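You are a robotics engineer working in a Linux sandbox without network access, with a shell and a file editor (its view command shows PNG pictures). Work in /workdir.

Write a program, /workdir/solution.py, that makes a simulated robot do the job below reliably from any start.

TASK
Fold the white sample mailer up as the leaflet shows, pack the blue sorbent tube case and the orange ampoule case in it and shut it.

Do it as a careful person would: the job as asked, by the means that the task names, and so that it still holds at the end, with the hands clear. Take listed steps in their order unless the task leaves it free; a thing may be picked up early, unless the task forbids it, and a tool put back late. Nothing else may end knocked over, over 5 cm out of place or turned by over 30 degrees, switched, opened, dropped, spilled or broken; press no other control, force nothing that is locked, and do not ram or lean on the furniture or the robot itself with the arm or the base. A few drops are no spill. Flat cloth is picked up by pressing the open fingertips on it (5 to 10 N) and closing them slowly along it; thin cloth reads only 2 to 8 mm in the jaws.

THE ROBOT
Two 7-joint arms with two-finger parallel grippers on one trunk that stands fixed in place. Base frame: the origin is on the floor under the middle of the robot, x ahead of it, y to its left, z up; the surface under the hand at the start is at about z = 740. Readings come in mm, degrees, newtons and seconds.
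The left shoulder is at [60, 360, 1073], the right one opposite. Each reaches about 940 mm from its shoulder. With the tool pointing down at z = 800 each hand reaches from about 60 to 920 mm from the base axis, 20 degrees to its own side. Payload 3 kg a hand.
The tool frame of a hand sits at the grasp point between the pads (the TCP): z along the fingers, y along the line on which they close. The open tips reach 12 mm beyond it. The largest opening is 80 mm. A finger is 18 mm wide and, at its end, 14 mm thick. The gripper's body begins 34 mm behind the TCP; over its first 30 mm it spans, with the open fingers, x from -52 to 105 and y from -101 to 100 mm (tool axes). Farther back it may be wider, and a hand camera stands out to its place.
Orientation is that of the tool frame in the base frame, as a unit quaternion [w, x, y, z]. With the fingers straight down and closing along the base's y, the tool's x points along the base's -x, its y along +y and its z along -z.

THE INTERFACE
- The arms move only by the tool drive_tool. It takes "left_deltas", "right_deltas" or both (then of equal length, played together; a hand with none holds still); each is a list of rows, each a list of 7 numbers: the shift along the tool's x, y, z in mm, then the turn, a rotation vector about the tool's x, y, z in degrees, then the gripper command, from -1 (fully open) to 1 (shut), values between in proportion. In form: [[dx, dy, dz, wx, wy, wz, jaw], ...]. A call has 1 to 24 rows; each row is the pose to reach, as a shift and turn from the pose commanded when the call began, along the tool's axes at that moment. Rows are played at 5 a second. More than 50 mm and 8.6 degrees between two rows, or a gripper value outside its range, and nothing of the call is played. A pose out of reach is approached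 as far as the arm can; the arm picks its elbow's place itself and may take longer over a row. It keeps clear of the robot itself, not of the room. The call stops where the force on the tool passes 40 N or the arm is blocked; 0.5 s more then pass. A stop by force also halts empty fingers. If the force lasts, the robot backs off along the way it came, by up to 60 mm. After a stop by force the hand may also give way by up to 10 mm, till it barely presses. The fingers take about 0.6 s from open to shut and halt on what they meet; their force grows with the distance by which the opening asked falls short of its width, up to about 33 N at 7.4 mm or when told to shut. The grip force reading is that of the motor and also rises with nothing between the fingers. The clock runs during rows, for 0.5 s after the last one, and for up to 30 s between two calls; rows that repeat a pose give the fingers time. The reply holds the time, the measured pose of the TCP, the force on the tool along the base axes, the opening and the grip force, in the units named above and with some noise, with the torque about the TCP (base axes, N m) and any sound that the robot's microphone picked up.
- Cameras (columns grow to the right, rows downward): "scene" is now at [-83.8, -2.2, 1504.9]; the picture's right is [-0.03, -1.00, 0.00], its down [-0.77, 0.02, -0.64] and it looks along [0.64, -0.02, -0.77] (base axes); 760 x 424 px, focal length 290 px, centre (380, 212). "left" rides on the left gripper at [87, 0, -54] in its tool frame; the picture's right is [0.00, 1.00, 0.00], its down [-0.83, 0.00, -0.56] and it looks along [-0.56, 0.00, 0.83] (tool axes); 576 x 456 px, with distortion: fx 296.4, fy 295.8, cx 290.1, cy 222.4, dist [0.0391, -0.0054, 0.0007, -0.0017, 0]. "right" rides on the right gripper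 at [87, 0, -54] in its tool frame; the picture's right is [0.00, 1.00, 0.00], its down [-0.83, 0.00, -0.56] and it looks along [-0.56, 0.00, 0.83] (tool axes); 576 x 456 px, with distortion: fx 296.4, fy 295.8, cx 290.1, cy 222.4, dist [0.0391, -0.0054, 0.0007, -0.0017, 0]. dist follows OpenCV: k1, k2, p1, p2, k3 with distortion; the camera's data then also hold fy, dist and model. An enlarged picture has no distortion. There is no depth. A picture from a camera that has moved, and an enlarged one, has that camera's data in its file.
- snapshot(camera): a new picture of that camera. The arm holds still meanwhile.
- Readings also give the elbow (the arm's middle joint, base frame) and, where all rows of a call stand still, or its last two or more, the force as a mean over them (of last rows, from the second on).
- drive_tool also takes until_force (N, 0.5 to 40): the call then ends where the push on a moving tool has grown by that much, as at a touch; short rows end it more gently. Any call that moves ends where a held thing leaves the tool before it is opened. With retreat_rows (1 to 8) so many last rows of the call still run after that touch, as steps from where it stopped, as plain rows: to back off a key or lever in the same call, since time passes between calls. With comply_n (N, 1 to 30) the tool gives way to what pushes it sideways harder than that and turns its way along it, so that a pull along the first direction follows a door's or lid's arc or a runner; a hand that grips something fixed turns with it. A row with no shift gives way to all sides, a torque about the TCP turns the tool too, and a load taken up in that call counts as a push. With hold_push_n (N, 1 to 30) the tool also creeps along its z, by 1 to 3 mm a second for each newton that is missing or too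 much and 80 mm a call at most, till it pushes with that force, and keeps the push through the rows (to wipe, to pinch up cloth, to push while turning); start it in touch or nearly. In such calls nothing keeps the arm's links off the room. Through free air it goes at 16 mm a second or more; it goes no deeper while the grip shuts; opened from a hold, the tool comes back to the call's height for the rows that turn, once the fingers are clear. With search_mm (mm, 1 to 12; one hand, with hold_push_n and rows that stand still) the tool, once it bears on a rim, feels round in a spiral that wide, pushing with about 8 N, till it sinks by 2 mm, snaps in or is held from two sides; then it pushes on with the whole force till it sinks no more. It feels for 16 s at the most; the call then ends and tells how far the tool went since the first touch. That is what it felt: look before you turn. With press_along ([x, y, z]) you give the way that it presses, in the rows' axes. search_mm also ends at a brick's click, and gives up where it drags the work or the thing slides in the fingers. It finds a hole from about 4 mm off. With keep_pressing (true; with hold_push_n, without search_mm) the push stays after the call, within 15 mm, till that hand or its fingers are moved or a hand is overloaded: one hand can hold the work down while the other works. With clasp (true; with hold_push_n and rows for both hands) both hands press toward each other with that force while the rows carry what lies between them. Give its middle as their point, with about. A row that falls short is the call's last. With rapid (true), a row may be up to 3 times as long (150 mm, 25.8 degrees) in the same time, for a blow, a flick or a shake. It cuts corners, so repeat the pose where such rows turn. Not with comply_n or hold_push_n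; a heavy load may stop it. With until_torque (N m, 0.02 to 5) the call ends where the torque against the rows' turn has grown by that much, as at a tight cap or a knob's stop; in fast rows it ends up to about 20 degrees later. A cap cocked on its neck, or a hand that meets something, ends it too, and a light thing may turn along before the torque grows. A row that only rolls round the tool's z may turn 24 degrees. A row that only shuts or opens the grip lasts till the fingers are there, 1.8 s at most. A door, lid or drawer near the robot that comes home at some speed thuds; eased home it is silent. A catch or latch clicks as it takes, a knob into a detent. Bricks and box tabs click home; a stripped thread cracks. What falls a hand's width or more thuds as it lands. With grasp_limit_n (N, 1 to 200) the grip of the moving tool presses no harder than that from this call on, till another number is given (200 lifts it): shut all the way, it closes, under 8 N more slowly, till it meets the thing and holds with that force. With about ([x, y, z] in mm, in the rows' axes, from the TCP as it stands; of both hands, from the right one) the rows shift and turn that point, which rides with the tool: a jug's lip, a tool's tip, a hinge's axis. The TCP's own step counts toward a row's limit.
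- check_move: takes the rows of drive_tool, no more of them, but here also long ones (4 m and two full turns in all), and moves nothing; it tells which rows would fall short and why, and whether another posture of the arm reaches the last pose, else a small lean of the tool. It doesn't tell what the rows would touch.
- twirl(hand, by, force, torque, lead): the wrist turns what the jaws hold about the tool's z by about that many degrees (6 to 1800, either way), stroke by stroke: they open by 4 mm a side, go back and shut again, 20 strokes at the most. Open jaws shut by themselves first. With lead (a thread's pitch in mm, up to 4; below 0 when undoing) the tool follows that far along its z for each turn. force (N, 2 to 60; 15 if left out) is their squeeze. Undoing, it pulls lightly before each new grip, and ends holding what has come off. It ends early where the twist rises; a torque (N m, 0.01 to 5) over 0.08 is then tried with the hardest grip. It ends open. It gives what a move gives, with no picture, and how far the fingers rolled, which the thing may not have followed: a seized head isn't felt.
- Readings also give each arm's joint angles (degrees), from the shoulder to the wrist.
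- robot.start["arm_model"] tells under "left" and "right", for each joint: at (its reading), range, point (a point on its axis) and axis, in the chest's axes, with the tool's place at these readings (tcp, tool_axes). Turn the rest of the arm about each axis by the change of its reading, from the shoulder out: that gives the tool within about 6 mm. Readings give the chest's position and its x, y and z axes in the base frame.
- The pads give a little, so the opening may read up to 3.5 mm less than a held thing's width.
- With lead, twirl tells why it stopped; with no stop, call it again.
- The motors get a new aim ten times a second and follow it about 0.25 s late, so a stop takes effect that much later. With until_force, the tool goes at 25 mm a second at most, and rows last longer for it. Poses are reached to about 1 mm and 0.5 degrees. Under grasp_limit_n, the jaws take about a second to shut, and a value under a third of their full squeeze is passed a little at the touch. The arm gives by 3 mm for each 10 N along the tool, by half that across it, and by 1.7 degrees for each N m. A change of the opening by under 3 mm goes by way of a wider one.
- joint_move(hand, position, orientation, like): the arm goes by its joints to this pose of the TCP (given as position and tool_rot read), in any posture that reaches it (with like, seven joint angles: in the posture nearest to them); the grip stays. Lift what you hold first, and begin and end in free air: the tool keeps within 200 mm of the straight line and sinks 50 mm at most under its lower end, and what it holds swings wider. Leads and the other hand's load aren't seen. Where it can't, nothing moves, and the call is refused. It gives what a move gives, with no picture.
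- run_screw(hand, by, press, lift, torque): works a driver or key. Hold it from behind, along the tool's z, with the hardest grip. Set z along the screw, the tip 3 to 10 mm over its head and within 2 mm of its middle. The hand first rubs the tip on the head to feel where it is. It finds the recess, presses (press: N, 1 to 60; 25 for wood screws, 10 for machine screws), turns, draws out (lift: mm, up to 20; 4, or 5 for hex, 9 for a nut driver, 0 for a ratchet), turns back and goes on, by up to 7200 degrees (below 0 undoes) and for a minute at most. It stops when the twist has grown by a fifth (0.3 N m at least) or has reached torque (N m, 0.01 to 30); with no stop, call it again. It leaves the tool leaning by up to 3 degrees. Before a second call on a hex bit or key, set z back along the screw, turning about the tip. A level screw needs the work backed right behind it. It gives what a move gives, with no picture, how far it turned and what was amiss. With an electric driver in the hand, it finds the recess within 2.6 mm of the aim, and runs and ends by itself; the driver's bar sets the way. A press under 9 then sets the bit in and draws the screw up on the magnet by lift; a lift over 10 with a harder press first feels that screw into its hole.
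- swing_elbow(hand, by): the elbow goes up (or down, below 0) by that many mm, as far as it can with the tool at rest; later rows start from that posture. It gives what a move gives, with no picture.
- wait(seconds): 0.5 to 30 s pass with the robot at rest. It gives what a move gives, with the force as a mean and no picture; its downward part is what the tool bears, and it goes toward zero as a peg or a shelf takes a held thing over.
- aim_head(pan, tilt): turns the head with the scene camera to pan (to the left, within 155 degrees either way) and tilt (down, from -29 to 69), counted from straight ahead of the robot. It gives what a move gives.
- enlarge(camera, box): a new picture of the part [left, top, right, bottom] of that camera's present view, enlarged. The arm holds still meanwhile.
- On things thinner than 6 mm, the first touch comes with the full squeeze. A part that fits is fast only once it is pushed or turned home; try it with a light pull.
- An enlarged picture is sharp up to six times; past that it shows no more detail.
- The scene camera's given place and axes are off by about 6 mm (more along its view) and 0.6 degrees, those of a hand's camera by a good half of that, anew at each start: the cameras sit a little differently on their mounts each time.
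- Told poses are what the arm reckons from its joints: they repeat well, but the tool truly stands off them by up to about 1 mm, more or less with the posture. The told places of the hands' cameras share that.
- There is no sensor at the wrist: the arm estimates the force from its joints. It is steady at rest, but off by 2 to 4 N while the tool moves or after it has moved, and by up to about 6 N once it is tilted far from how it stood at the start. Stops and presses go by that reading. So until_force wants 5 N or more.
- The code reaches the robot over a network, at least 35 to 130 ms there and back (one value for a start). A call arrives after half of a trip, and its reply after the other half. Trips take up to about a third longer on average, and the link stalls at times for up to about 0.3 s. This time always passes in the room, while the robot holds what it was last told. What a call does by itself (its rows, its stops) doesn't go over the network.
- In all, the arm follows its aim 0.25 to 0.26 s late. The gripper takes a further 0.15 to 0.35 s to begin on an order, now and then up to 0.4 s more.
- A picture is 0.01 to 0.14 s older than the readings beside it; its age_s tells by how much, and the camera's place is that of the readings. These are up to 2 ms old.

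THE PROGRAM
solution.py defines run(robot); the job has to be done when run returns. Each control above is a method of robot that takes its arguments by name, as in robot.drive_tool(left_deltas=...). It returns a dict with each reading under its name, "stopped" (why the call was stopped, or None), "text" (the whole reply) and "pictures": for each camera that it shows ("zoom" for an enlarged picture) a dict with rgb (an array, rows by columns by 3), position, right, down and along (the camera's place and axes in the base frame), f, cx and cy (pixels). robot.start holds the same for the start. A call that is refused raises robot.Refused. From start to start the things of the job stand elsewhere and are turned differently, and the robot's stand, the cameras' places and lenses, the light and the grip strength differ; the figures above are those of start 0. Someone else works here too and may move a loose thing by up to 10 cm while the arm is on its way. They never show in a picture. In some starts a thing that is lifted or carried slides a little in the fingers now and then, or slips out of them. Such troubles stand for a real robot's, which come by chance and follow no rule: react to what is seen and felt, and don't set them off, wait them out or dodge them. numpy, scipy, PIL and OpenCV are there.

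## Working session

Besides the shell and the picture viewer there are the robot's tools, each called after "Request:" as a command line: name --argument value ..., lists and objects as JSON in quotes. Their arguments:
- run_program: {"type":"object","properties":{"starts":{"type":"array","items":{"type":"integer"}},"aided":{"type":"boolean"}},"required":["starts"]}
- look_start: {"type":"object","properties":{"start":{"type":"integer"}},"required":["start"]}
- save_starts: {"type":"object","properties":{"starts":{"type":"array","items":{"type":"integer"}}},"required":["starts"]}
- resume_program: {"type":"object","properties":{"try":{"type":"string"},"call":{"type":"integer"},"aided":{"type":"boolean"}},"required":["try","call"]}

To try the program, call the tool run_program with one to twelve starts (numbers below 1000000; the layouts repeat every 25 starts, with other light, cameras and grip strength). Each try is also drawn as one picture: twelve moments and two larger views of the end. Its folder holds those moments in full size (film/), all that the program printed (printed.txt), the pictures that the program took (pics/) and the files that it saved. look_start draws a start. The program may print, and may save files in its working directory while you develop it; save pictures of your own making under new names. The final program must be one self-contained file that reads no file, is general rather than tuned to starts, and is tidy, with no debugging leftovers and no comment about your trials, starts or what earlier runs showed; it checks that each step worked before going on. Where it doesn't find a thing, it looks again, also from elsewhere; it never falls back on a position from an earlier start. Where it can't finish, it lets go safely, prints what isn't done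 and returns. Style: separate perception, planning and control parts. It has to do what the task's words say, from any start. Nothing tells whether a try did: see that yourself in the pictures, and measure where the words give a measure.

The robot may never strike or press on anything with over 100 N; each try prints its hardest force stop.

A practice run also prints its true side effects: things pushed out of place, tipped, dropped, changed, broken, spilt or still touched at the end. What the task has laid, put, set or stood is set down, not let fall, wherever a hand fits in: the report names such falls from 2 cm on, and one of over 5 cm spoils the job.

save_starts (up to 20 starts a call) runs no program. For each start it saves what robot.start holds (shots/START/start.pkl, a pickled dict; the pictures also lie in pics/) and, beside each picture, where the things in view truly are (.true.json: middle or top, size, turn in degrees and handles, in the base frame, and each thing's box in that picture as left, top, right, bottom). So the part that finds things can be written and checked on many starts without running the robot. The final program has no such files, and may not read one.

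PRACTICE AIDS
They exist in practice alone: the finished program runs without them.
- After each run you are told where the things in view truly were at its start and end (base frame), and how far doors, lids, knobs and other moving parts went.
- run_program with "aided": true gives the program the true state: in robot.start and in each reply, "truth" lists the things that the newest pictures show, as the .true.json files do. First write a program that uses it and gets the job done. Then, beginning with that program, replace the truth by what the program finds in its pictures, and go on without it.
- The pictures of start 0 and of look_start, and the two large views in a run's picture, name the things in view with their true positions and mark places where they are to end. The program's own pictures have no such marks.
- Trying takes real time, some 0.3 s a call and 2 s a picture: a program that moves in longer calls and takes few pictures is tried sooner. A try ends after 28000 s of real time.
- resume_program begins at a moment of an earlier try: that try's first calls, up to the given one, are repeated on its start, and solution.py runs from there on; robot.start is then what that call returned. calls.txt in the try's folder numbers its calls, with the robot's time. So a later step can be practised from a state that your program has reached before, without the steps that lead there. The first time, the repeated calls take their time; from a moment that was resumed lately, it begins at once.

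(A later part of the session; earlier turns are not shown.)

Request:
run_program --starts '[77,78,85,86,88,90,93,98,99,82,91,111]' --aided true

```text
start 77: the program ran to its end; ended at 865 s after 410 calls; force stops 0; side effects: none; picture: runs/058_start77/film.png
truly, at the start (base frame, mm): white sample mailer middle [743.0, -148.0, 741.0], turned 135.0 degrees; blue sorbent tube case middle [854.0, 158.0, 752.0], turned -109.0 degrees; white sample mailer inside top [740.0, -151.0, 743.0], turned 135.0 degrees; orange ampoule case middle [774.0, 186.0, 752.0], turned -109.0 degrees; grey post tray middle [814.0, 172.0, 744.0], turned -109.0 degrees; white sample mailer lid middle [627.0, -266.0, 741.0], turned to -0.0 degrees (shut 90.0, open 0.0); white sample mailer tuck flap middle [572.0, -321.0, 741.0], turned to -0.0 degrees (shut 90.0, open 0.0); white sample mailer right lid wing middle [553.0, -193.0, 741.0], turned to 0.0 degrees (shut 90.0, open 0.0); white sample mailer back wall middle [684.0, -208.0, 741.0], turned to -0.0 degrees (shut 90.0, open 0.0); white sample mailer left lid wing middle [700.0, -339.0, 741.0], turned to 0.0 degrees (shut 90.0, open 0.0); white sample mailer right inner wall middle [609.0, -16.0, 741.0], turned to 0.0 degrees (shut 90.0, open 0.0); white sample mailer right front ear middle [720.0, -10.0, 741.0], turned to -0.0 degrees (shut 90.0, open 0.0); white sample mailer right back ear middle [605.0, -127.0, 741.0], turned to 0.0 degrees (shut 90.0, open 0.0); white sample mailer right wall top middle [632.0, -38.0, 741.0], turned to 0.0 degrees (shut 90.0, open 0.0); white sample mailer left back ear middle [766.0, -286.0, 741.0], turned to 0.0 degrees (shut 90.0, open 0.0); white sample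 mailer right outer wall middle [656.0, -62.0, 741.0], turned to -0.0 degrees (shut 90.0, open 0.0)
truly, at the end (base frame, mm): white sample mailer middle [596.0, -185.0, 741.0], turned -93.0 degrees; blue sorbent tube case middle [600.0, -184.0, 751.0], turned -93.0 degrees; orange ampoule case middle [600.0, -184.0, 767.0], turned -94.0 degrees; white sample mailer right wall top middle [591.0, -275.0, 801.0], turned to 89.2 degrees (shut 90.0, open 0.0); white sample mailer right front ear middle [559.0, -273.0, 771.0], turned to 89.4 degrees (shut 90.0, open 0.0); white sample mailer right outer wall middle [590.0, -279.0, 771.0], turned to 89.5 degrees (shut 90.0, open 0.0); white sample mailer right inner wall middle [591.0, -272.0, 772.0], turned to 90.1 degrees (shut 90.0, open 0.0); white sample mailer right lid wing middle [595.0, -264.0, 777.0], turned to 98.1 degrees (shut 90.0, open 0.0); white sample mailer front wall middle [541.0, -182.0, 771.0], turned to 87.3 degrees (shut 90.0, open 0.0); white sample mailer lid middle [599.0, -185.0, 798.0], turned to 94.2 degrees (shut 90.0, open 0.0); white sample mailer tuck flap middle [546.0, -182.0, 770.0], turned to 85.0 degrees (shut 90.0, open 0.0)
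truly, parts that move: white sample mailer lid turns from 90 (shut) to 0 (open) degrees: -0 at the start, -105.1 to 94.2 on the way, 94.2 at the end; white sample mailer tuck flap turns from 90 (shut) to 0 (open) degrees: -0 at the start, -0 to 111.3 on the way, 85 at the end; white sample mailer right lid wing turns from 90 (shut) to 0 (open) degrees: 0 at the start, -0.4 to 172 on the way, 98.1 at the end; white sample mailer back wall turns from 90 (shut) to 0 (open) degrees: -0 at the start, -0 to 149.7 on the way, 88.6 at the end; white sample mailer left lid wing turns from 90 (shut) to 0 (open) degrees: 0 at the start, -0.5 to 172 on the way, 97.3 at the end; white sample mailer right inner wall turns from 90 (shut) to 0 (open) degrees: 0 at the start, 0 to 108.9 on the way, 90.1 at the end; white sample mailer right front ear turns from 90 (shut) to 0 (open) degrees: -0 at the start, -8.3 to 148.9 on the way, 89.4 at the end; white sample mailer right back ear turns from 90 (shut) to 0 (open) degrees: 0 at the start, -34.9 to 144.8 on the way, 89.5 at the end
[410] t=864 lid ok  F16 L=94 T=85
real 1484

start 78: the program ran to its end; ended at 870 s after 414 calls; force stops 0; side effects: none; picture: runs/058_start78/film.png
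truly, at the start (base frame, mm): white sample mailer middle [459.0, -218.0, 741.0], turned -77.0 degrees; blue sorbent tube case middle [623.0, 193.0, 752.0], turned 58.0 degrees; white sample mailer inside top [463.0, -217.0, 743.0], turned -77.0 degrees; orange ampoule case middle [695.0, 149.0, 752.0], turned 58.0 degrees; white sample mailer right outer wall middle [486.0, -337.0, 741.0], turned to -0.0 degrees (shut 90.0, open 0.0); white sample mailer right wall top middle [493.0, -370.0, 741.0], turned to 0.0 degrees (shut 90.0, open 0.0); white sample mailer right back ear middle [564.0, -310.0, 741.0], turned to 0.0 degrees (shut 90.0, open 0.0); white sample mailer right front ear middle [404.0, -347.0, 741.0], turned to -0.0 degrees (shut 90.0, open 0.0); white sample mailer back wall middle [540.0, -199.0, 741.0], turned to -0.0 degrees (shut 90.0, open 0.0); white sample mailer front wall middle [378.0, -236.0, 741.0], turned to -0.0 degrees (shut 90.0, open 0.0); white sample mailer right inner wall middle [501.0, -401.0, 741.0], turned to 0.0 degrees (shut 90.0, open 0.0); white sample mailer right lid wing middle [644.0, -282.0, 741.0], turned to 0.0 degrees (shut 90.0, open 0.0); white sample mailer lid middle [620.0, -181.0, 741.0], turned to -0.0 degrees (shut 90.0, open 0.0); white sample mailer left outer wall middle [432.0, -98.0, 741.0], turned to -0.0 degrees (shut 90.0, open 0.0); white sample mailer left back ear middle [514.0, -89.0, 741.0], turned to 0.0 degrees (shut 90.0, open 0.0); white sample mailer left front ear middle [354.0, -125.0, 741.0], turned to -0.0 degrees (shut 90.0, open 0.0)
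truly, at the end (base frame, mm): white sample mailer middle [558.0, -162.0, 741.0], turned -90.0 degrees; blue sorbent tube case middle [562.0, -160.0, 751.0], turned 90.0 degrees; orange ampoule case middle [560.0, -160.0, 767.0], turned 89.0 degrees; white sample mailer right wall top middle [558.0, -252.0, 801.0], turned to 89.5 degrees (shut 90.0, open 0.0); white sample mailer right front ear middle [527.0, -252.0, 771.0], turned to 89.4 degrees (shut 90.0, open 0.0); white sample mailer right outer wall middle [558.0, -255.0, 771.0], turned to 89.5 degrees (shut 90.0, open 0.0); white sample mailer right inner wall middle [558.0, -248.0, 772.0], turned to 89.8 degrees (shut 90.0, open 0.0); white sample mailer right lid wing middle [562.0, -241.0, 777.0], turned to 97.1 degrees (shut 90.0, open 0.0); grey post tray middle [659.0, 171.0, 744.0], turned 58.0 degrees; white sample mailer lid middle [562.0, -162.0, 799.0], turned to 93.7 degrees (shut 90.0, open 0.0); white sample mailer front wall middle [503.0, -162.0, 771.0], turned to 87.8 degrees (shut 90.0, open 0.0); white sample mailer tuck flap middle [508.0, -162.0, 771.0], turned to 85.5 degrees (shut 90.0, open 0.0)
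truly, parts that move: white sample mailer right outer wall turns from 90 (shut) to 0 (open) degrees: -0 at the start, -0.4 to 90.4 on the way, 89.5 at the end; white sample mailer right wall top turns from 90 (shut) to 0 (open) degrees: 0 at the start, -0.6 to 90.3 on the way, 89.5 at the end; white sample mailer right back ear turns from 90 (shut) to 0 (open) degrees: 0 at the start, -33.5 to 145.1 on the way, 89.4 at the end; white sample mailer right front ear turns from 90 (shut) to 0 (open) degrees: -0 at the start, -10.4 to 150.2 on the way, 89.4 at the end; white sample mailer back wall turns from 90 (shut) to 0 (open) degrees: -0 at the start, -0 to 149.4 on the way, 87.5 at the end; white sample mailer front wall turns from 90 (shut) to 0 (open) degrees: -0 at the start, -0 to 141.4 on the way, 87.8 at the end; white sample mailer right inner wall turns from 90 (shut) to 0 (open) degrees: 0 at the start, 0 to 111.2 on the way, 89.8 at the end; white sample mailer right lid wing turns from 90 (shut) to 0 (open) degrees: 0 at the start, -0.2 to 172 on the way, 97.1 at the end
[414] t=869 lid ok  F16 L=94 T=86
real 1505

start 85: the program ran to its end; ended at 594 s after 274 calls; force stops 1, the hardest at 40 N; side effects: none; picture: runs/058_start85/film.png
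truly, at the start (base frame, mm): white sample mailer middle [653.0, -156.0, 741.0], turned 167.0 degrees; blue sorbent tube case middle [716.0, 184.0, 752.0], turned 71.0 degrees; white sample mailer inside top [653.0, -160.0, 743.0], turned 167.0 degrees; orange ampoule case middle [796.0, 157.0, 752.0], turned 71.0 degrees; white sample mailer right lid wing middle [516.0, -295.0, 741.0], turned to 0.0 degrees (shut 90.0, open 0.0); white sample mailer right back ear middle [524.0, -211.0, 741.0], turned to 0.0 degrees (shut 90.0, open 0.0); white sample mailer lid middle [617.0, -318.0, 741.0], turned to -0.0 degrees (shut 90.0, open 0.0); white sample mailer back wall middle [635.0, -238.0, 741.0], turned to -0.0 degrees (shut 90.0, open 0.0); white sample mailer right outer wall middle [534.0, -129.0, 741.0], turned to -0.0 degrees (shut 90.0, open 0.0); white sample mailer right wall top middle [502.0, -122.0, 741.0], turned to 0.0 degrees (shut 90.0, open 0.0); white sample mailer tuck flap middle [599.0, -394.0, 741.0], turned to -0.0 degrees (shut 90.0, open 0.0); white sample mailer right inner wall middle [470.0, -115.0, 741.0], turned to 0.0 degrees (shut 90.0, open 0.0); white sample mailer left lid wing middle [718.0, -341.0, 741.0], turned to 0.0 degrees (shut 90.0, open 0.0); white sample mailer right front ear middle [561.0, -51.0, 741.0], turned to -0.0 degrees (shut 90.0, open 0.0); white sample mailer left back ear middle [746.0, -262.0, 741.0], turned to 0.0 degrees (shut 90.0, open 0.0); white sample mailer front wall middle [672.0, -75.0, 741.0], turned to 0.0 degrees (shut 90.0, open 0.0)
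truly, at the end (base frame, mm): white sample mailer middle [601.0, -176.0, 741.0], turned -90.0 degrees; blue sorbent tube case middle [716.0, 184.0, 752.0], turned 71.0 degrees; white sample mailer inside top [605.0, -176.0, 743.0], turned -90.0 degrees; orange ampoule case middle [796.0, 157.0, 752.0], turned 71.0 degrees; white sample mailer right lid wing middle [655.0, -280.0, 853.0], turned to -0.3 degrees (shut 90.0, open 0.0); white sample mailer right wall top middle [601.0, -266.0, 801.0], turned to 88.6 degrees (shut 90.0, open 0.0); white sample mailer right front ear middle [570.0, -266.0, 771.0], turned to 89.4 degrees (shut 90.0, open 0.0); white sample mailer right outer wall middle [601.0, -270.0, 771.0], turned to 89.5 degrees (shut 90.0, open 0.0); white sample mailer right inner wall middle [601.0, -262.0, 772.0], turned to 90.7 degrees (shut 90.0, open 0.0); white sample mailer tuck flap middle [655.0, -176.0, 931.0], turned to 0.7 degrees (shut 90.0, open 0.0); white sample mailer lid middle [655.0, -176.0, 853.0], turned to 0.0 degrees (shut 90.0, open 0.0); white sample mailer front wall middle [546.0, -176.0, 771.0], turned to 87.5 degrees (shut 90.0, open 0.0)
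truly, parts that move: white sample mailer right lid wing turns from 90 (shut) to 0 (open) degrees: 0 at the start, -0.4 to 0.1 on the way, -0.3 at the end; white sample mailer right back ear turns from 90 (shut) to 0 (open) degrees: 0 at the start, -30.7 to 143 on the way, 89.5 at the end; white sample mailer lid turns from 90 (shut) to 0 (open) degrees: -0 at the start, -0 to 12.8 on the way, 0 at the end; white sample mailer back wall turns from 90 (shut) to 0 (open) degrees: -0 at the start, -0 to 148.8 on the way, 90 at the end; white sample mailer right outer wall turns from 90 (shut) to 0 (open) degrees: -0 at the start, -0.3 to 90.4 on the way, 89.5 at the end; white sample mailer right wall top turns from 90 (shut) to 0 (open) degrees: 0 at the start, -0.6 to 92.3 on the way, 88.6 at the end; white sample mailer tuck flap turns from 90 (shut) to 0 (open) degrees: -0 at the start, -0 to 3.6 on the way, 0.7 at the end; white sample mailer right inner wall turns from 90 (shut) to 0 (open) degrees: 0 at the start, 0 to 106.8 on the way, 90.7 at the end
left side wall: the left arm was stopped (stopped in row 5 (left hand): the force on the tool passed its limit at 40 N (the readings)
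left side wall: the mailer is not seen in the shape that it should have
left side wall: the mailer is not seen in the shape that it should have
left side wall: the mailer is not seen in the shape that it should have
left side wall: the mailer is not seen in the shape that it should have
TROUBLE the left side wall failed five times
real 1038

start 86: the program ran to its end; ended at 993 s after 490 calls; force stops 0; side effects: none; picture: runs/058_start86/film.png
truly, at the start (base frame, mm): white sample mailer middle [608.0, -311.0, 741.0], turned -167.0 degrees; blue sorbent tube case middle [604.0, 18.0, 752.0], turned -43.0 degrees; white sample mailer inside top [609.0, -315.0, 743.0], turned -167.0 degrees; orange ampoule case middle [546.0, -43.0, 752.0], turned -43.0 degrees; grey post tray middle [575.0, -12.0, 744.0], turned -43.0 degrees; white sample mailer right inner wall middle [425.0, -354.0, 741.0], turned to -0.0 degrees (shut 90.0, open 0.0); white sample mailer right wall top middle [456.0, -347.0, 741.0], turned to -0.0 degrees (shut 90.0, open 0.0); white sample mailer right outer wall middle [488.0, -339.0, 741.0], turned to -0.0 degrees (shut 90.0, open 0.0); white sample mailer right back ear middle [517.0, -417.0, 741.0], turned to 0.0 degrees (shut 90.0, open 0.0); white sample mailer right front ear middle [479.0, -257.0, 741.0], turned to -0.0 degrees (shut 90.0, open 0.0); white sample mailer right lid wing middle [546.0, -496.0, 741.0], turned to 0.0 degrees (shut 90.0, open 0.0); white sample mailer left front ear middle [700.0, -205.0, 741.0], turned to -0.0 degrees (shut 90.0, open 0.0); white sample mailer front wall middle [589.0, -230.0, 741.0], turned to 0.0 degrees (shut 90.0, open 0.0); white sample mailer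 back wall middle [627.0, -392.0, 741.0], turned to -0.0 degrees (shut 90.0, open 0.0); white sample mailer lid middle [646.0, -472.0, 741.0], turned to -0.0 degrees (shut 90.0, open 0.0); white sample mailer left outer wall middle [728.0, -282.0, 741.0], turned to -0.0 degrees (shut 90.0, open 0.0)
truly, at the end (base frame, mm): white sample mailer middle [538.0, -266.0, 741.0], turned -100.0 degrees; blue sorbent tube case middle [542.0, -265.0, 751.0], turned -101.0 degrees; orange ampoule case middle [541.0, -266.0, 767.0], turned -101.0 degrees; white sample mailer right wall top middle [522.0, -355.0, 801.0], turned to 88.9 degrees (shut 90.0, open 0.0); white sample mailer right front ear middle [491.0, -349.0, 770.0], turned to 89.4 degrees (shut 90.0, open 0.0); white sample mailer right outer wall middle [521.0, -358.0, 771.0], turned to 89.5 degrees (shut 90.0, open 0.0); white sample mailer right lid wing middle [527.0, -345.0, 777.0], turned to 96.6 degrees (shut 90.0, open 0.0); white sample mailer right inner wall middle [522.0, -351.0, 772.0], turned to 90.4 degrees (shut 90.0, open 0.0); white sample mailer lid middle [540.0, -266.0, 798.0], turned to 93.6 degrees (shut 90.0, open 0.0); white sample mailer front wall middle [483.0, -256.0, 771.0], turned to 87.9 degrees (shut 90.0, open 0.0); white sample mailer tuck flap middle [488.0, -257.0, 770.0], turned to 85.6 degrees (shut 90.0, open 0.0); white sample mailer back wall middle [591.0, -276.0, 771.0], turned to 88.8 degrees (shut 90.0, open 0.0); white sample mailer left wall top middle [554.0, -177.0, 801.0], turned to 86.2 degrees (shut 90.0, open 0.0); white sample mailer left lid wing middle [555.0, -188.0, 777.0], turned to 97.4 degrees (shut 90.0, open 0.0); white sample mailer left front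 ear middle [523.0, -171.0, 770.0], turned to 89.4 degrees (shut 90.0, open 0.0); white sample mailer left inner wall middle [553.0, -181.0, 772.0], turned to 93.1 degrees (shut 90.0, open 0.0)
truly, parts that move: white sample mailer right inner wall turns from 90 (shut) to 0 (open) degrees: -0 at the start, -0 to 104.6 on the way, 90.4 at the end; white sample mailer right wall top turns from 90 (shut) to 0 (open) degrees: -0 at the start, -0.7 to 96.9 on the way, 88.9 at the end; white sample mailer right outer wall turns from 90 (shut) to 0 (open) degrees: -0 at the start, -0.3 to 90.4 on the way, 89.5 at the end; white sample mailer right back ear turns from 90 (shut) to 0 (open) degrees: 0 at the start, -40.2 to 144.9 on the way, 89.5 at the end; white sample mailer right front ear turns from 90 (shut) to 0 (open) degrees: -0 at the start, -10.1 to 149.2 on the way, 89.4 at the end; white sample mailer right lid wing turns from 90 (shut) to 0 (open) degrees: 0 at the start, -0.5 to 172 on the way, 96.6 at the end; white sample mailer left front ear turns from 90 (shut) to 0 (open) degrees: -0 at the start, -10.1 to 149.2 on the way, 89.4 at the end; white sample mailer front wall turns from 90 (shut) to 0 (open) degrees: 0 at the start, 0 to 141.3 on the way, 87.9 at the end
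[490] t=992 lid ok  F16 B=89 L=94 T=86 rw=97 lt=86
real 1597

start 88: the program ran to its end; ended at 898 s after 408 calls; force stops 0; side effects: none; picture: runs/058_start88/film.png
truly, at the start (base frame, mm): white sample mailer middle [537.0, -208.0, 741.0], turned -105.0 degrees; blue sorbent tube case middle [835.0, 170.0, 752.0], turned -98.0 degrees; white sample mailer inside top [541.0, -209.0, 743.0], turned -105.0 degrees; orange ampoule case middle [752.0, 182.0, 752.0], turned -98.0 degrees; white sample mailer right back ear middle [587.0, -339.0, 741.0], turned to 0.0 degrees (shut 90.0, open 0.0); white sample mailer right wall top middle [497.0, -359.0, 741.0], turned to 0.0 degrees (shut 90.0, open 0.0); white sample mailer right outer wall middle [506.0, -327.0, 741.0], turned to -0.0 degrees (shut 90.0, open 0.0); white sample mailer right inner wall middle [489.0, -390.0, 741.0], turned to 0.0 degrees (shut 90.0, open 0.0); white sample mailer right lid wing middle [671.0, -350.0, 741.0], turned to 0.0 degrees (shut 90.0, open 0.0); white sample mailer back wall middle [618.0, -229.0, 741.0], turned to -0.0 degrees (shut 90.0, open 0.0); white sample mailer right front ear middle [428.0, -297.0, 741.0], turned to -0.0 degrees (shut 90.0, open 0.0); white sample mailer lid middle [697.0, -250.0, 741.0], turned to -0.0 degrees (shut 90.0, open 0.0); white sample mailer front wall middle [456.0, -187.0, 741.0], turned to 0.0 degrees (shut 90.0, open 0.0); white sample mailer tuck flap middle [772.0, -270.0, 741.0], turned to -0.0 degrees (shut 90.0, open 0.0); white sample mailer left back ear middle [645.0, -119.0, 741.0], turned to 0.0 degrees (shut 90.0, open 0.0); white sample mailer left lid wing middle [724.0, -150.0,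 741.0], turned to 0.0 degrees (shut 90.0, open 0.0)
truly, at the end (base frame, mm): white sample mailer middle [601.0, -181.0, 741.0], turned -88.0 degrees; blue sorbent tube case middle [604.0, -180.0, 751.0], turned -88.0 degrees; white sample mailer inside top [605.0, -181.0, 743.0], turned -88.0 degrees; orange ampoule case middle [604.0, -180.0, 767.0], turned -89.0 degrees; white sample mailer right wall top middle [604.0, -271.0, 801.0], turned to 86.5 degrees (shut 90.0, open 0.0); white sample mailer right front ear middle [572.0, -272.0, 771.0], turned to 89.4 degrees (shut 90.0, open 0.0); white sample mailer right outer wall middle [604.0, -274.0, 771.0], turned to 89.5 degrees (shut 90.0, open 0.0); white sample mailer right inner wall middle [604.0, -267.0, 772.0], turned to 92.8 degrees (shut 90.0, open 0.0); white sample mailer right lid wing middle [609.0, -260.0, 777.0], turned to 96.8 degrees (shut 90.0, open 0.0); white sample mailer front wall middle [546.0, -183.0, 771.0], turned to 87.6 degrees (shut 90.0, open 0.0); white sample mailer tuck flap middle [552.0, -182.0, 771.0], turned to 83.8 degrees (shut 90.0, open 0.0); white sample mailer lid middle [606.0, -181.0, 799.0], turned to 95.1 degrees (shut 90.0, open 0.0)
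truly, parts that move: white sample mailer right back ear turns from 90 (shut) to 0 (open) degrees: 0 at the start, -29.9 to 142.2 on the way, 89.4 at the end; white sample mailer right wall top turns from 90 (shut) to 0 (open) degrees: 0 at the start, -0.5 to 88.1 on the way, 86.5 at the end; white sample mailer right outer wall turns from 90 (shut) to 0 (open) degrees: -0 at the start, -0.3 to 90.4 on the way, 89.5 at the end; white sample mailer right inner wall turns from 90 (shut) to 0 (open) degrees: 0 at the start, 0 to 110.8 on the way, 92.8 at the end; white sample mailer right lid wing turns from 90 (shut) to 0 (open) degrees: 0 at the start, -0.4 to 172 on the way, 96.8 at the end; white sample mailer back wall turns from 90 (shut) to 0 (open) degrees: -0 at the start, -0 to 148.6 on the way, 86 at the end; white sample mailer right front ear turns from 90 (shut) to 0 (open) degrees: -0 at the start, -10.2 to 149.8 on the way, 89.4 at the end; white sample mailer lid turns from 90 (shut) to 0 (open) degrees: -0 at the start, -104.7 to 95.2 on the way, 95.1 at the end
[408] t=897 lid ok  F15 rt=86 ri=93 rw=97 L=95 T=84
real 1448

start 90: the program ran to its end; ended at 939 s after 429 calls; force stops 0; side effects: none; picture: runs/058_start90/film.png
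truly, at the start (base frame, mm): white sample mailer middle [525.0, -219.0, 741.0], turned -87.0 degrees; blue sorbent tube case middle [715.0, 107.0, 752.0], turned -98.0 degrees; white sample mailer inside top [529.0, -219.0, 743.0], turned -87.0 degrees; orange ampoule case middle [631.0, 119.0, 752.0], turned -98.0 degrees; white sample mailer front wall middle [442.0, -223.0, 741.0], turned to 0.0 degrees (shut 90.0, open 0.0); white sample mailer right front ear middle [449.0, -336.0, 741.0], turned to -0.0 degrees (shut 90.0, open 0.0); grey post tray middle [673.0, 113.0, 744.0], turned -98.0 degrees; white sample mailer right outer wall middle [532.0, -342.0, 741.0], turned to -0.0 degrees (shut 90.0, open 0.0); white sample mailer right wall top middle [533.0, -375.0, 741.0], turned to 0.0 degrees (shut 90.0, open 0.0); white sample mailer right inner wall middle [535.0, -407.0, 741.0], turned to 0.0 degrees (shut 90.0, open 0.0); white sample mailer left front ear middle [438.0, -109.0, 741.0], turned to -0.0 degrees (shut 90.0, open 0.0); white sample mailer back wall middle [609.0, -215.0, 741.0], turned to -0.0 degrees (shut 90.0, open 0.0); white sample mailer right back ear middle [613.0, -328.0, 741.0], turned to 0.0 degrees (shut 90.0, open 0.0); white sample mailer left outer wall middle [519.0, -96.0, 741.0], turned to -0.0 degrees (shut 90.0, open 0.0); white sample mailer left wall top middle [518.0, -63.0, 741.0], turned to 0.0 degrees (shut 90.0, open 0.0); white sample mailer left back ear middle [602.0, -101.0, 741.0], turned to 0.0 degrees (shut 90.0, open 0.0)
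truly, at the end (base frame, mm): white sample mailer middle [577.0, -167.0, 741.0], turned -91.0 degrees; blue sorbent tube case middle [582.0, -167.0, 751.0], turned -91.0 degrees; orange ampoule case middle [581.0, -167.0, 767.0], turned -91.0 degrees; white sample mailer right wall top middle [575.0, -257.0, 801.0], turned to 87.6 degrees (shut 90.0, open 0.0); white sample mailer right front ear middle [544.0, -257.0, 770.0], turned to 89.4 degrees (shut 90.0, open 0.0); white sample mailer right outer wall middle [575.0, -261.0, 771.0], turned to 89.5 degrees (shut 90.0, open 0.0); white sample mailer right inner wall middle [575.0, -253.0, 772.0], turned to 91.7 degrees (shut 90.0, open 0.0); white sample mailer right lid wing middle [580.0, -246.0, 777.0], turned to 97.4 degrees (shut 90.0, open 0.0); white sample mailer lid middle [581.0, -167.0, 798.0], turned to 95.0 degrees (shut 90.0, open 0.0); white sample mailer front wall middle [522.0, -166.0, 771.0], turned to 87.9 degrees (shut 90.0, open 0.0); white sample mailer tuck flap middle [527.0, -166.0, 770.0], turned to 84.0 degrees (shut 90.0, open 0.0); grey post tray middle [673.0, 113.0, 744.0], turned -98.0 degrees
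truly, parts that move: white sample mailer front wall turns from 90 (shut) to 0 (open) degrees: 0 at the start, 0 to 141.7 on the way, 87.9 at the end; white sample mailer right front ear turns from 90 (shut) to 0 (open) degrees: -0 at the start, -10.9 to 151.8 on the way, 89.4 at the end; white sample mailer right outer wall turns from 90 (shut) to 0 (open) degrees: -0 at the start, -0.2 to 90.4 on the way, 89.5 at the end; white sample mailer right wall top turns from 90 (shut) to 0 (open) degrees: 0 at the start, -0.5 to 92.6 on the way, 87.6 at the end; white sample mailer right inner wall turns from 90 (shut) to 0 (open) degrees: 0 at the start, 0 to 110.6 on the way, 91.7 at the end; white sample mailer left front ear turns from 90 (shut) to 0 (open) degrees: -0 at the start, -10.9 to 149.2 on the way, 89.4 at the end; white sample mailer back wall turns from 90 (shut) to 0 (open) degrees: -0 at the start, -0.1 to 149.1 on the way, 86.1 at the end; white sample mailer right back ear turns from 90 (shut) to 0 (open) degrees: 0 at the start, -32.2 to 144.2 on the way, 89.4 at the end
[429] t=939 lid ok  F18 rt=88 L=95 T=84
real 1520

start 93: the program ran to its end; ended at 907 s after 430 calls; force stops 0; side effects: none; picture: runs/058_start93/film.png
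truly, at the start (base frame, mm): white sample mailer middle [619.0, -254.0, 741.0], turned -34.0 degrees; blue sorbent tube case middle [744.0, 225.0, 752.0], turned -34.0 degrees; white sample mailer inside top [621.0, -251.0, 743.0], turned -34.0 degrees; orange ampoule case middle [696.0, 156.0, 752.0], turned -34.0 degrees; white sample mailer left front ear middle [479.0, -260.0, 741.0], turned to -0.0 degrees (shut 90.0, open 0.0); white sample mailer left outer wall middle [517.0, -186.0, 741.0], turned to -0.0 degrees (shut 90.0, open 0.0); white sample mailer left wall top middle [490.0, -168.0, 741.0], turned to 0.0 degrees (shut 90.0, open 0.0); white sample mailer front wall middle [573.0, -324.0, 741.0], turned to 0.0 degrees (shut 90.0, open 0.0); white sample mailer left inner wall middle [463.0, -150.0, 741.0], turned to 0.0 degrees (shut 90.0, open 0.0); white sample mailer left back ear middle [570.0, -123.0, 741.0], turned to 0.0 degrees (shut 90.0, open 0.0); white sample mailer back wall middle [666.0, -185.0, 741.0], turned to -0.0 degrees (shut 90.0, open 0.0); white sample mailer right front ear middle [668.0, -386.0, 741.0], turned to -0.0 degrees (shut 90.0, open 0.0); white sample mailer right outer wall middle [721.0, -323.0, 741.0], turned to -0.0 degrees (shut 90.0, open 0.0); white sample mailer left lid wing middle [625.0, -59.0, 741.0], turned to 0.0 degrees (shut 90.0, open 0.0); white sample mailer lid middle [711.0, -117.0, 741.0], turned to -0.0 degrees (shut 90.0, open 0.0); white sample mailer right back ear middle [759.0, -249.0, 741.0], turned to 0.0 degrees (shut 90.0, open 0.0)
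truly, at the end (base frame, mm): white sample mailer middle [598.0, -179.0, 741.0], turned -90.0 degrees; blue sorbent tube case middle [602.0, -180.0, 751.0], turned -90.0 degrees; orange ampoule case middle [602.0, -180.0, 767.0], turned -90.0 degrees; white sample mailer right wall top middle [597.0, -270.0, 801.0], turned to 88.5 degrees (shut 90.0, open 0.0); white sample mailer right front ear middle [566.0, -269.0, 771.0], turned to 89.4 degrees (shut 90.0, open 0.0); white sample mailer right outer wall middle [597.0, -273.0, 771.0], turned to 89.5 degrees (shut 90.0, open 0.0); white sample mailer right inner wall middle [597.0, -266.0, 772.0], turned to 90.8 degrees (shut 90.0, open 0.0); white sample mailer right lid wing middle [601.0, -259.0, 777.0], turned to 96.9 degrees (shut 90.0, open 0.0); white sample mailer front wall middle [542.0, -179.0, 771.0], turned to 87.4 degrees (shut 90.0, open 0.0); white sample mailer tuck flap middle [548.0, -179.0, 771.0], turned to 85.5 degrees (shut 90.0, open 0.0); white sample mailer lid middle [601.0, -179.0, 799.0], turned to 93.7 degrees (shut 90.0, open 0.0); grey post tray middle [720.0, 191.0, 744.0], turned -34.0 degrees
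truly, parts that move: white sample mailer left front ear turns from 90 (shut) to 0 (open) degrees: -0 at the start, -8.3 to 148.9 on the way, 89.4 at the end; white sample mailer left outer wall turns from 90 (shut) to 0 (open) degrees: -0 at the start, -0 to 90.4 on the way, 89.5 at the end; white sample mailer left wall top turns from 90 (shut) to 0 (open) degrees: 0 at the start, 0 to 98.7 on the way, 87.3 at the end; white sample mailer front wall turns from 90 (shut) to 0 (open) degrees: 0 at the start, 0 to 140.4 on the way, 87.4 at the end; white sample mailer left inner wall turns from 90 (shut) to 0 (open) degrees: 0 at the start, 0 to 107.1 on the way, 92 at the end; white sample mailer left back ear turns from 90 (shut) to 0 (open) degrees: 0 at the start, -33.5 to 145 on the way, 89.5 at the end; white sample mailer back wall turns from 90 (shut) to 0 (open) degrees: -0 at the start, -0 to 149.4 on the way, 87.9 at the end; white sample mailer right front ear turns from 90 (shut) to 0 (open) degrees: -0 at the start, -8.3 to 149.4 on the way, 89.4 at the end
[430] t=906 lid ok  F16 L=94 T=86 rw=97
real 1483

start 98: the program ran to its end; ended at 946 s after 458 calls; force stops 1, the hardest at 40 N; side effects: none; picture: runs/058_start98/film.png
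truly, at the start (base frame, mm): white sample mailer middle [501.0, -98.0, 741.0], turned -86.0 degrees; blue sorbent tube case middle [554.0, 243.0, 752.0], turned -80.0 degrees; white sample mailer inside top [505.0, -98.0, 743.0], turned -86.0 degrees; orange ampoule case middle [471.0, 229.0, 752.0], turned -80.0 degrees; grey post tray middle [513.0, 236.0, 744.0], turned -80.0 degrees; white sample mailer right outer wall middle [509.0, -221.0, 741.0], turned to -0.0 degrees (shut 90.0, open 0.0); white sample mailer right wall top middle [512.0, -254.0, 741.0], turned to 0.0 degrees (shut 90.0, open 0.0); white sample mailer right inner wall middle [514.0, -286.0, 741.0], turned to 0.0 degrees (shut 90.0, open 0.0); white sample mailer right front ear middle [427.0, -217.0, 741.0], turned to -0.0 degrees (shut 90.0, open 0.0); white sample mailer right back ear middle [591.0, -206.0, 741.0], turned to 0.0 degrees (shut 90.0, open 0.0); white sample mailer front wall middle [418.0, -104.0, 741.0], turned to 0.0 degrees (shut 90.0, open 0.0); white sample mailer back wall middle [585.0, -93.0, 741.0], turned to -0.0 degrees (shut 90.0, open 0.0); white sample mailer right lid wing middle [674.0, -191.0, 741.0], turned to 0.0 degrees (shut 90.0, open 0.0); white sample mailer left inner wall middle [489.0, 89.0, 741.0], turned to 0.0 degrees (shut 90.0, open 0.0); white sample mailer lid middle [666.0, -87.0, 741.0], turned to -0.0 degrees (shut 90.0, open 0.0); white sample mailer left wall top middle [491.0, 57.0, 741.0], turned to 0.0 degrees (shut 90.0, open 0.0)
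truly, at the end (base frame, mm): white sample mailer middle [572.0, -222.0, 741.0], turned -91.0 degrees; blue sorbent tube case middle [576.0, -219.0, 751.0], turned -92.0 degrees; orange ampoule case middle [577.0, -219.0, 767.0], turned -93.0 degrees; grey post tray middle [513.0, 236.0, 744.0], turned -80.0 degrees; white sample mailer right wall top middle [570.0, -312.0, 801.0], turned to 89.1 degrees (shut 90.0, open 0.0); white sample mailer right front ear middle [539.0, -311.0, 771.0], turned to 89.4 degrees (shut 90.0, open 0.0); white sample mailer right outer wall middle [570.0, -315.0, 771.0], turned to 89.5 degrees (shut 90.0, open 0.0); white sample mailer right inner wall middle [570.0, -308.0, 772.0], turned to 90.2 degrees (shut 90.0, open 0.0); white sample mailer right lid wing middle [575.0, -301.0, 777.0], turned to 96.9 degrees (shut 90.0, open 0.0); white sample mailer lid middle [576.0, -222.0, 799.0], turned to 94.2 degrees (shut 90.0, open 0.0); white sample mailer front wall middle [517.0, -220.0, 771.0], turned to 87.6 degrees (shut 90.0, open 0.0); white sample mailer tuck flap middle [523.0, -220.0, 771.0], turned to 84.9 degrees (shut 90.0, open 0.0); white sample mailer back wall middle [628.0, -223.0, 771.0], turned to 87.6 degrees (shut 90.0, open 0.0); white sample mailer left wall top middle [575.0, -131.0, 801.0], turned to 87.9 degrees (shut 90.0, open 0.0)
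truly, parts that move: white sample mailer right outer wall turns from 90 (shut) to 0 (open) degrees: -0 at the start, -0.2 to 90.4 on the way, 89.5 at the end; white sample mailer right wall top turns from 90 (shut) to 0 (open) degrees: 0 at the start, -0.6 to 97.6 on the way, 89.1 at the end; white sample mailer right inner wall turns from 90 (shut) to 0 (open) degrees: 0 at the start, 0 to 90.7 on the way, 90.2 at the end; white sample mailer right front ear turns from 90 (shut) to 0 (open) degrees: -0 at the start, -12.1 to 151.3 on the way, 89.4 at the end; white sample mailer right back ear turns from 90 (shut) to 0 (open) degrees: 0 at the start, -31.9 to 148.4 on the way, 89.4 at the end; white sample mailer front wall turns from 90 (shut) to 0 (open) degrees: 0 at the start, 0 to 142.2 on the way, 87.6 at the end; white sample mailer back wall turns from 90 (shut) to 0 (open) degrees: -0 at the start, -0 to 149 on the way, 87.6 at the end; white sample mailer right lid wing turns from 90 (shut) to 0 (open) degrees: 0 at the start, -0.4 to 172 on the way, 96.9 at the end
front wall: the left arm was stopped (stopped in row 3 (left hand): the force on the tool passed its limit at 40 N (the readings)
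[458] t=945 lid ok  F15 lt=88 B=88 L=94 rw=97 T=85
real 1592

start 99: the program ran to its end; ended at 873 s after 415 calls; force stops 0; side effects: none; picture: runs/058_start99/film.png
truly, at the start (base frame, mm): white sample mailer middle [602.0, -185.0, 741.0], turned -57.0 degrees; blue sorbent tube case middle [643.0, 133.0, 752.0], turned 152.0 degrees; white sample mailer inside top [606.0, -183.0, 743.0], turned -57.0 degrees; orange ampoule case middle [683.0, 207.0, 752.0], turned 152.0 degrees; grey post tray middle [663.0, 170.0, 744.0], turned 152.0 degrees; white sample mailer left lid wing middle [684.0, -8.0, 741.0], turned to 0.0 degrees (shut 90.0, open 0.0); white sample mailer left inner wall middle [499.0, -28.0, 741.0], turned to 0.0 degrees (shut 90.0, open 0.0); white sample mailer left back ear middle [608.0, -45.0, 741.0], turned to 0.0 degrees (shut 90.0, open 0.0); white sample mailer front wall middle [533.0, -231.0, 741.0], turned to 0.0 degrees (shut 90.0, open 0.0); white sample mailer left wall top middle [517.0, -55.0, 741.0], turned to 0.0 degrees (shut 90.0, open 0.0); white sample mailer left front ear middle [471.0, -136.0, 741.0], turned to -0.0 degrees (shut 90.0, open 0.0); white sample mailer right front ear middle [596.0, -325.0, 741.0], turned to -0.0 degrees (shut 90.0, open 0.0); white sample mailer left outer wall middle [535.0, -83.0, 741.0], turned to -0.0 degrees (shut 90.0, open 0.0); white sample mailer right outer wall middle [670.0, -288.0, 741.0], turned to -0.0 degrees (shut 90.0, open 0.0); white sample mailer back wall middle [672.0, -139.0, 741.0], turned to -0.0 degrees (shut 90.0, open 0.0); white sample mailer right wall top middle [688.0, -316.0, 741.0], turned to 0.0 degrees (shut 90.0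, open 0.0)
truly, at the end (base frame, mm): white sample mailer middle [590.0, -184.0, 741.0], turned -92.0 degrees; blue sorbent tube case middle [595.0, -185.0, 751.0], turned 88.0 degrees; orange ampoule case middle [593.0, -185.0, 767.0], turned 86.0 degrees; white sample mailer right wall top middle [587.0, -274.0, 801.0], turned to 88.0 degrees (shut 90.0, open 0.0); white sample mailer right front ear middle [556.0, -273.0, 771.0], turned to 89.4 degrees (shut 90.0, open 0.0); white sample mailer right outer wall middle [587.0, -278.0, 771.0], turned to 89.5 degrees (shut 90.0, open 0.0); white sample mailer right inner wall middle [587.0, -271.0, 772.0], turned to 91.3 degrees (shut 90.0, open 0.0); white sample mailer right lid wing middle [591.0, -264.0, 777.0], turned to 97.3 degrees (shut 90.0, open 0.0); grey post tray middle [663.0, 170.0, 744.0], turned 152.0 degrees; white sample mailer front wall middle [535.0, -182.0, 771.0], turned to 87.8 degrees (shut 90.0, open 0.0); white sample mailer lid middle [594.0, -184.0, 799.0], turned to 93.9 degrees (shut 90.0, open 0.0); white sample mailer tuck flap middle [540.0, -183.0, 771.0], turned to 85.2 degrees (shut 90.0, open 0.0)
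truly, parts that move: white sample mailer left lid wing turns from 90 (shut) to 0 (open) degrees: 0 at the start, -0.3 to 172 on the way, 98.2 at the end; white sample mailer left inner wall turns from 90 (shut) to 0 (open) degrees: 0 at the start, 0 to 108.5 on the way, 92.7 at the end; white sample mailer left back ear turns from 90 (shut) to 0 (open) degrees: 0 at the start, -32.7 to 145.2 on the way, 89.4 at the end; white sample mailer front wall turns from 90 (shut) to 0 (open) degrees: 0 at the start, 0 to 140.8 on the way, 87.8 at the end; white sample mailer left wall top turns from 90 (shut) to 0 (open) degrees: 0 at the start, 0 to 99 on the way, 86.6 at the end; white sample mailer left front ear turns from 90 (shut) to 0 (open) degrees: -0 at the start, -9 to 148.6 on the way, 89.4 at the end; white sample mailer right front ear turns from 90 (shut) to 0 (open) degrees: -0 at the start, -9 to 150.6 on the way, 89.4 at the end; white sample mailer left outer wall turns from 90 (shut) to 0 (open) degrees: -0 at the start, -0 to 90.4 on the way, 89.5 at the end
[415] t=873 lid ok  F13 L=94 T=85
real 1423

start 82: the program ran to its end; ended at 918 s after 447 calls; force stops 1, the hardest at 40 N; side effects: none; picture: runs/058_start82/film.png
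truly, at the start (base frame, mm): white sample mailer middle [647.0, -219.0, 741.0], turned -127.0 degrees; blue sorbent tube case middle [854.0, 98.0, 752.0], turned -101.0 degrees; white sample mailer inside top [651.0, -222.0, 743.0], turned -127.0 degrees; orange ampoule case middle [771.0, 114.0, 752.0], turned -101.0 degrees; white sample mailer right inner wall middle [534.0, -369.0, 741.0], turned to 0.0 degrees (shut 90.0, open 0.0); white sample mailer right wall top middle [553.0, -344.0, 741.0], turned to 0.0 degrees (shut 90.0, open 0.0); white sample mailer right outer wall middle [573.0, -317.0, 741.0], turned to -0.0 degrees (shut 90.0, open 0.0); white sample mailer right back ear middle [644.0, -360.0, 741.0], turned to 0.0 degrees (shut 90.0, open 0.0); white sample mailer right front ear middle [513.0, -260.0, 741.0], turned to -0.0 degrees (shut 90.0, open 0.0); white sample mailer right lid wing middle [717.0, -402.0, 741.0], turned to 0.0 degrees (shut 90.0, open 0.0); white sample mailer back wall middle [714.0, -270.0, 741.0], turned to -0.0 degrees (shut 90.0, open 0.0); white sample mailer front wall middle [581.0, -169.0, 741.0], turned to 0.0 degrees (shut 90.0, open 0.0); white sample mailer lid middle [779.0, -319.0, 741.0], turned to -0.0 degrees (shut 90.0, open 0.0); white sample mailer tuck flap middle [842.0, -367.0, 741.0], turned to -0.0 degrees (shut 90.0, open 0.0); white sample mailer left back ear middle [782.0, -178.0, 741.0], turned to 0.0 degrees (shut 90.0, open 0.0); white sample mailer left outer wall middle [722.0, -121.0, 741.0], turned to -0.0 degrees (shut 90.0, open 0.0)
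truly, at the end (base frame, mm): white sample mailer middle [606.0, -185.0, 741.0], turned -90.0 degrees; blue sorbent tube case middle [876.0, 93.0, 752.0], turned -101.0 degrees; white sample mailer inside top [610.0, -185.0, 743.0], turned -90.0 degrees; orange ampoule case middle [771.0, 114.0, 752.0], turned -101.0 degrees; white sample mailer right wall top middle [606.0, -275.0, 801.0], turned to 88.3 degrees (shut 90.0, open 0.0); white sample mailer right front ear middle [575.0, -275.0, 771.0], turned to 89.4 degrees (shut 90.0, open 0.0); white sample mailer right outer wall middle [606.0, -278.0, 771.0], turned to 89.5 degrees (shut 90.0, open 0.0); white sample mailer right inner wall middle [606.0, -271.0, 772.0], turned to 91.0 degrees (shut 90.0, open 0.0); white sample mailer right lid wing middle [709.0, -264.0, 839.0], turned to 97.3 degrees (shut 90.0, open 0.0); white sample mailer front wall middle [551.0, -185.0, 771.0], turned to 87.8 degrees (shut 90.0, open 0.0)
truly, parts that move: white sample mailer right inner wall turns from 90 (shut) to 0 (open) degrees: 0 at the start, 0 to 107.6 on the way, 91 at the end; white sample mailer right wall top turns from 90 (shut) to 0 (open) degrees: 0 at the start, -0.4 to 89.8 on the way, 88.3 at the end; white sample mailer right outer wall turns from 90 (shut) to 0 (open) degrees: -0 at the start, -0.2 to 90.5 on the way, 89.5 at the end; white sample mailer right back ear turns from 90 (shut) to 0 (open) degrees: 0 at the start, -27.8 to 144.5 on the way, 89.4 at the end; white sample mailer right front ear turns from 90 (shut) to 0 (open) degrees: -0 at the start, -6.6 to 149.6 on the way, 89.4 at the end; white sample mailer right lid wing turns from 90 (shut) to 0 (open) degrees: 0 at the start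, -0.3 to 172 on the way, 97.3 at the end; white sample mailer back wall turns from 90 (shut) to 0 (open) degrees: -0 at the start, -0.1 to 148.2 on the way, 83.7 at the end; white sample mailer front wall turns from 90 (shut) to 0 (open) degrees: 0 at the start, 0 to 139.3 on the way, 87.8 at the end
back wall: the right arm was stopped (stopped in row 4 (left hand): the force on the tool passed its limit at 40 N (the readings)
blue case: the case is not in the fingers
blue case: the left arm was stopped (out of reach, approached as far as the arm can: row 2 (row 2: the arm is stretched; short )
blue case: the left arm was stopped (out of reach, approached as far as the arm can: row 2 (row 2: the arm is stretched; short )
blue case: the left arm was stopped (out of reach, approached as far as the arm can: row 2 (row 2: the arm is stretched; short )
blue case: the left arm was stopped (out of reach, approached as far as the arm can: row 2 (row 2: the arm is stretched; short )
TROUBLE the blue case failed five times
real 1544

start 91: the program ran to its end; ended at 950 s after 467 calls; force stops 1, the hardest at 40 N; side effects: none; picture: runs/058_start91/film.png
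truly, at the start (base frame, mm): white sample mailer middle [607.0, -187.0, 741.0], turned 161.0 degrees; blue sorbent tube case middle [688.0, 91.0, 752.0], turned -83.0 degrees; white sample mailer inside top [605.0, -191.0, 743.0], turned 161.0 degrees; orange ampoule case middle [604.0, 81.0, 752.0], turned -83.0 degrees; white sample mailer right lid wing middle [455.0, -311.0, 741.0], turned to 0.0 degrees (shut 90.0, open 0.0); white sample mailer lid middle [553.0, -344.0, 741.0], turned to -0.0 degrees (shut 90.0, open 0.0); white sample mailer tuck flap middle [528.0, -418.0, 741.0], turned to -0.0 degrees (shut 90.0, open 0.0); white sample mailer right back ear middle [473.0, -228.0, 741.0], turned to 0.0 degrees (shut 90.0, open 0.0); white sample mailer back wall middle [580.0, -266.0, 741.0], turned to -0.0 degrees (shut 90.0, open 0.0); grey post tray middle [646.0, 86.0, 744.0], turned -83.0 degrees; white sample mailer left lid wing middle [651.0, -377.0, 741.0], turned to 0.0 degrees (shut 90.0, open 0.0); white sample mailer right outer wall middle [490.0, -147.0, 741.0], turned to -0.0 degrees (shut 90.0, open 0.0); white sample mailer right wall top middle [459.0, -137.0, 741.0], turned to 0.0 degrees (shut 90.0, open 0.0); white sample mailer left back ear middle [688.0, -301.0, 741.0], turned to 0.0 degrees (shut 90.0, open 0.0); white sample mailer right inner wall middle [429.0, -126.0, 741.0], turned to 0.0 degrees (shut 90.0, open 0.0); white sample mailer left outer wall middle [723.0, -227.0, 741.0], turned to -0.0 degrees (shut 90.0, open 0.0)
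truly, at the end (base frame, mm): white sample mailer middle [581.0, -146.0, 741.0], turned -89.0 degrees; blue sorbent tube case middle [584.0, -146.0, 751.0], turned -90.0 degrees; orange ampoule case middle [582.0, -146.0, 767.0], turned -88.0 degrees; white sample mailer right wall top middle [582.0, -237.0, 801.0], turned to 88.8 degrees (shut 90.0, open 0.0); white sample mailer right front ear middle [550.0, -237.0, 771.0], turned to 89.4 degrees (shut 90.0, open 0.0); white sample mailer right outer wall middle [582.0, -240.0, 771.0], turned to 89.5 degrees (shut 90.0, open 0.0); white sample mailer right inner wall middle [582.0, -233.0, 772.0], turned to 90.5 degrees (shut 90.0, open 0.0); white sample mailer right lid wing middle [585.0, -226.0, 777.0], turned to 96.8 degrees (shut 90.0, open 0.0); white sample mailer front wall middle [526.0, -147.0, 771.0], turned to 87.6 degrees (shut 90.0, open 0.0); white sample mailer lid middle [584.0, -146.0, 798.0], turned to 94.1 degrees (shut 90.0, open 0.0); white sample mailer tuck flap middle [531.0, -147.0, 770.0], turned to 85.0 degrees (shut 90.0, open 0.0); grey post tray middle [646.0, 86.0, 744.0], turned -83.0 degrees
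truly, parts that move: white sample mailer right lid wing turns from 90 (shut) to 0 (open) degrees: 0 at the start, -0.4 to 172 on the way, 96.8 at the end; white sample mailer lid turns from 90 (shut) to 0 (open) degrees: -0 at the start, -104.6 to 94.2 on the way, 94.1 at the end; white sample mailer tuck flap turns from 90 (shut) to 0 (open) degrees: -0 at the start, -0 to 108.7 on the way, 85 at the end; white sample mailer right back ear turns from 90 (shut) to 0 (open) degrees: 0 at the start, -33.4 to 144.5 on the way, 89.5 at the end; white sample mailer back wall turns from 90 (shut) to 0 (open) degrees: -0 at the start, -0 to 149.4 on the way, 87.1 at the end; white sample mailer left lid wing turns from 90 (shut) to 0 (open) degrees: 0 at the start, -0.3 to 172 on the way, 97.5 at the end; white sample mailer right outer wall turns from 90 (shut) to 0 (open) degrees: -0 at the start, -0.2 to 90.4 on the way, 89.5 at the end; white sample mailer right wall top turns from 90 (shut) to 0 (open) degrees: 0 at the start, -0.5 to 93.7 on the way, 88.8 at the end
blue case: the left arm was stopped (stopped in row 2 (left hand): the force on the tool changed by as much as was asked; the c)
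lid: the right arm was stopped (stopped in row 10 (left hand): the force on the tool passed its limit at 40 N (the reading)
[438] t=875 lid no BAD F13 B=84 L=-63 lt=87 li=92
[467] t=950 lid ok  F15 L=94 T=85 rw=97
real 1526

start 111: the program ran to its end; ended at 1048 s after 504 calls; force stops 0; side effects: none; picture: runs/058_start111/film.png
truly, at the start (base frame, mm): white sample mailer middle [608.0, -311.0, 741.0], turned -167.0 degrees; blue sorbent tube case middle [604.0, 18.0, 752.0], turned -43.0 degrees; white sample mailer inside top [609.0, -315.0, 743.0], turned -167.0 degrees; orange ampoule case middle [546.0, -43.0, 752.0], turned -43.0 degrees; grey post tray middle [575.0, -13.0, 744.0], turned -43.0 degrees; white sample mailer right outer wall middle [488.0, -339.0, 741.0], turned to -0.0 degrees (shut 90.0, open 0.0); white sample mailer right wall top middle [456.0, -347.0, 741.0], turned to -0.0 degrees (shut 90.0, open 0.0); white sample mailer right inner wall middle [425.0, -354.0, 741.0], turned to -0.0 degrees (shut 90.0, open 0.0); white sample mailer right back ear middle [516.0, -417.0, 741.0], turned to 0.0 degrees (shut 90.0, open 0.0); white sample mailer right front ear middle [478.0, -257.0, 741.0], turned to -0.0 degrees (shut 90.0, open 0.0); white sample mailer back wall middle [627.0, -392.0, 741.0], turned to -0.0 degrees (shut 90.0, open 0.0); white sample mailer front wall middle [589.0, -230.0, 741.0], turned to 0.0 degrees (shut 90.0, open 0.0); white sample mailer right lid wing middle [546.0, -496.0, 741.0], turned to 0.0 degrees (shut 90.0, open 0.0); white sample mailer lid middle [646.0, -472.0, 741.0], turned to -0.0 degrees (shut 90.0, open 0.0); white sample mailer left outer wall middle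 [728.0, -283.0, 741.0], turned to -0.0 degrees (shut 90.0, open 0.0); white sample mailer left back ear middle [738.0, -365.0, 741.0], turned to 0.0 degrees (shut 90.0, open 0.0)
truly, at the end (base frame, mm): white sample mailer middle [540.0, -263.0, 741.0], turned -100.0 degrees; blue sorbent tube case middle [545.0, -261.0, 751.0], turned -100.0 degrees; white sample mailer inside top [544.0, -264.0, 743.0], turned -100.0 degrees; orange ampoule case middle [545.0, -261.0, 767.0], turned -100.0 degrees; white sample mailer right wall top middle [524.0, -352.0, 801.0], turned to 87.5 degrees (shut 90.0, open 0.0); white sample mailer right front ear middle [493.0, -347.0, 771.0], turned to 89.4 degrees (shut 90.0, open 0.0); white sample mailer right outer wall middle [524.0, -356.0, 771.0], turned to 89.5 degrees (shut 90.0, open 0.0); white sample mailer right lid wing middle [530.0, -342.0, 777.0], turned to 97.2 degrees (shut 90.0, open 0.0); white sample mailer right inner wall middle [525.0, -349.0, 772.0], turned to 91.8 degrees (shut 90.0, open 0.0); white sample mailer lid middle [543.0, -264.0, 799.0], turned to 93.7 degrees (shut 90.0, open 0.0); white sample mailer front wall middle [485.0, -254.0, 771.0], turned to 87.7 degrees (shut 90.0, open 0.0); white sample mailer tuck flap middle [490.0, -255.0, 771.0], turned to 85.5 degrees (shut 90.0, open 0.0); white sample mailer back wall middle [594.0, -273.0, 771.0], turned to 88.4 degrees (shut 90.0, open 0.0); white sample mailer left wall top middle [555.0, -174.0, 801.0], turned to 87.1 degrees (shut 90.0, open 0.0); white sample mailer left lid wing middle [557.0, -186.0, 777.0], turned to 96.6 degrees (shut 90.0, open 0.0); white sample mailer left front ear middle [524.0, -169.0, 771.0], turned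 to 89.4 degrees (shut 90.0, open 0.0)
truly, parts that move: white sample mailer right outer wall turns from 90 (shut) to 0 (open) degrees: -0 at the start, -0 to 90.5 on the way, 89.5 at the end; white sample mailer right wall top turns from 90 (shut) to 0 (open) degrees: -0 at the start, -0.6 to 88.9 on the way, 87.5 at the end; white sample mailer right inner wall turns from 90 (shut) to 0 (open) degrees: -0 at the start, -0 to 109.3 on the way, 91.8 at the end; white sample mailer right back ear turns from 90 (shut) to 0 (open) degrees: 0 at the start, -31.2 to 142.8 on the way, 89.5 at the end; white sample mailer right front ear turns from 90 (shut) to 0 (open) degrees: -0 at the start, -7.6 to 152 on the way, 89.4 at the end; white sample mailer back wall turns from 90 (shut) to 0 (open) degrees: -0 at the start, -0.1 to 148.9 on the way, 88.4 at the end; white sample mailer front wall turns from 90 (shut) to 0 (open) degrees: 0 at the start, 0 to 140.1 on the way, 87.7 at the end; white sample mailer right lid wing turns from 90 (shut) to 0 (open) degrees: 0 at the start, -0.3 to 172 on the way, 97.2 at the end
[504] t=1047 lid ok  F14 B=88 L=94 T=86 lw=97 rt=88 lt=87
real 1629
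```

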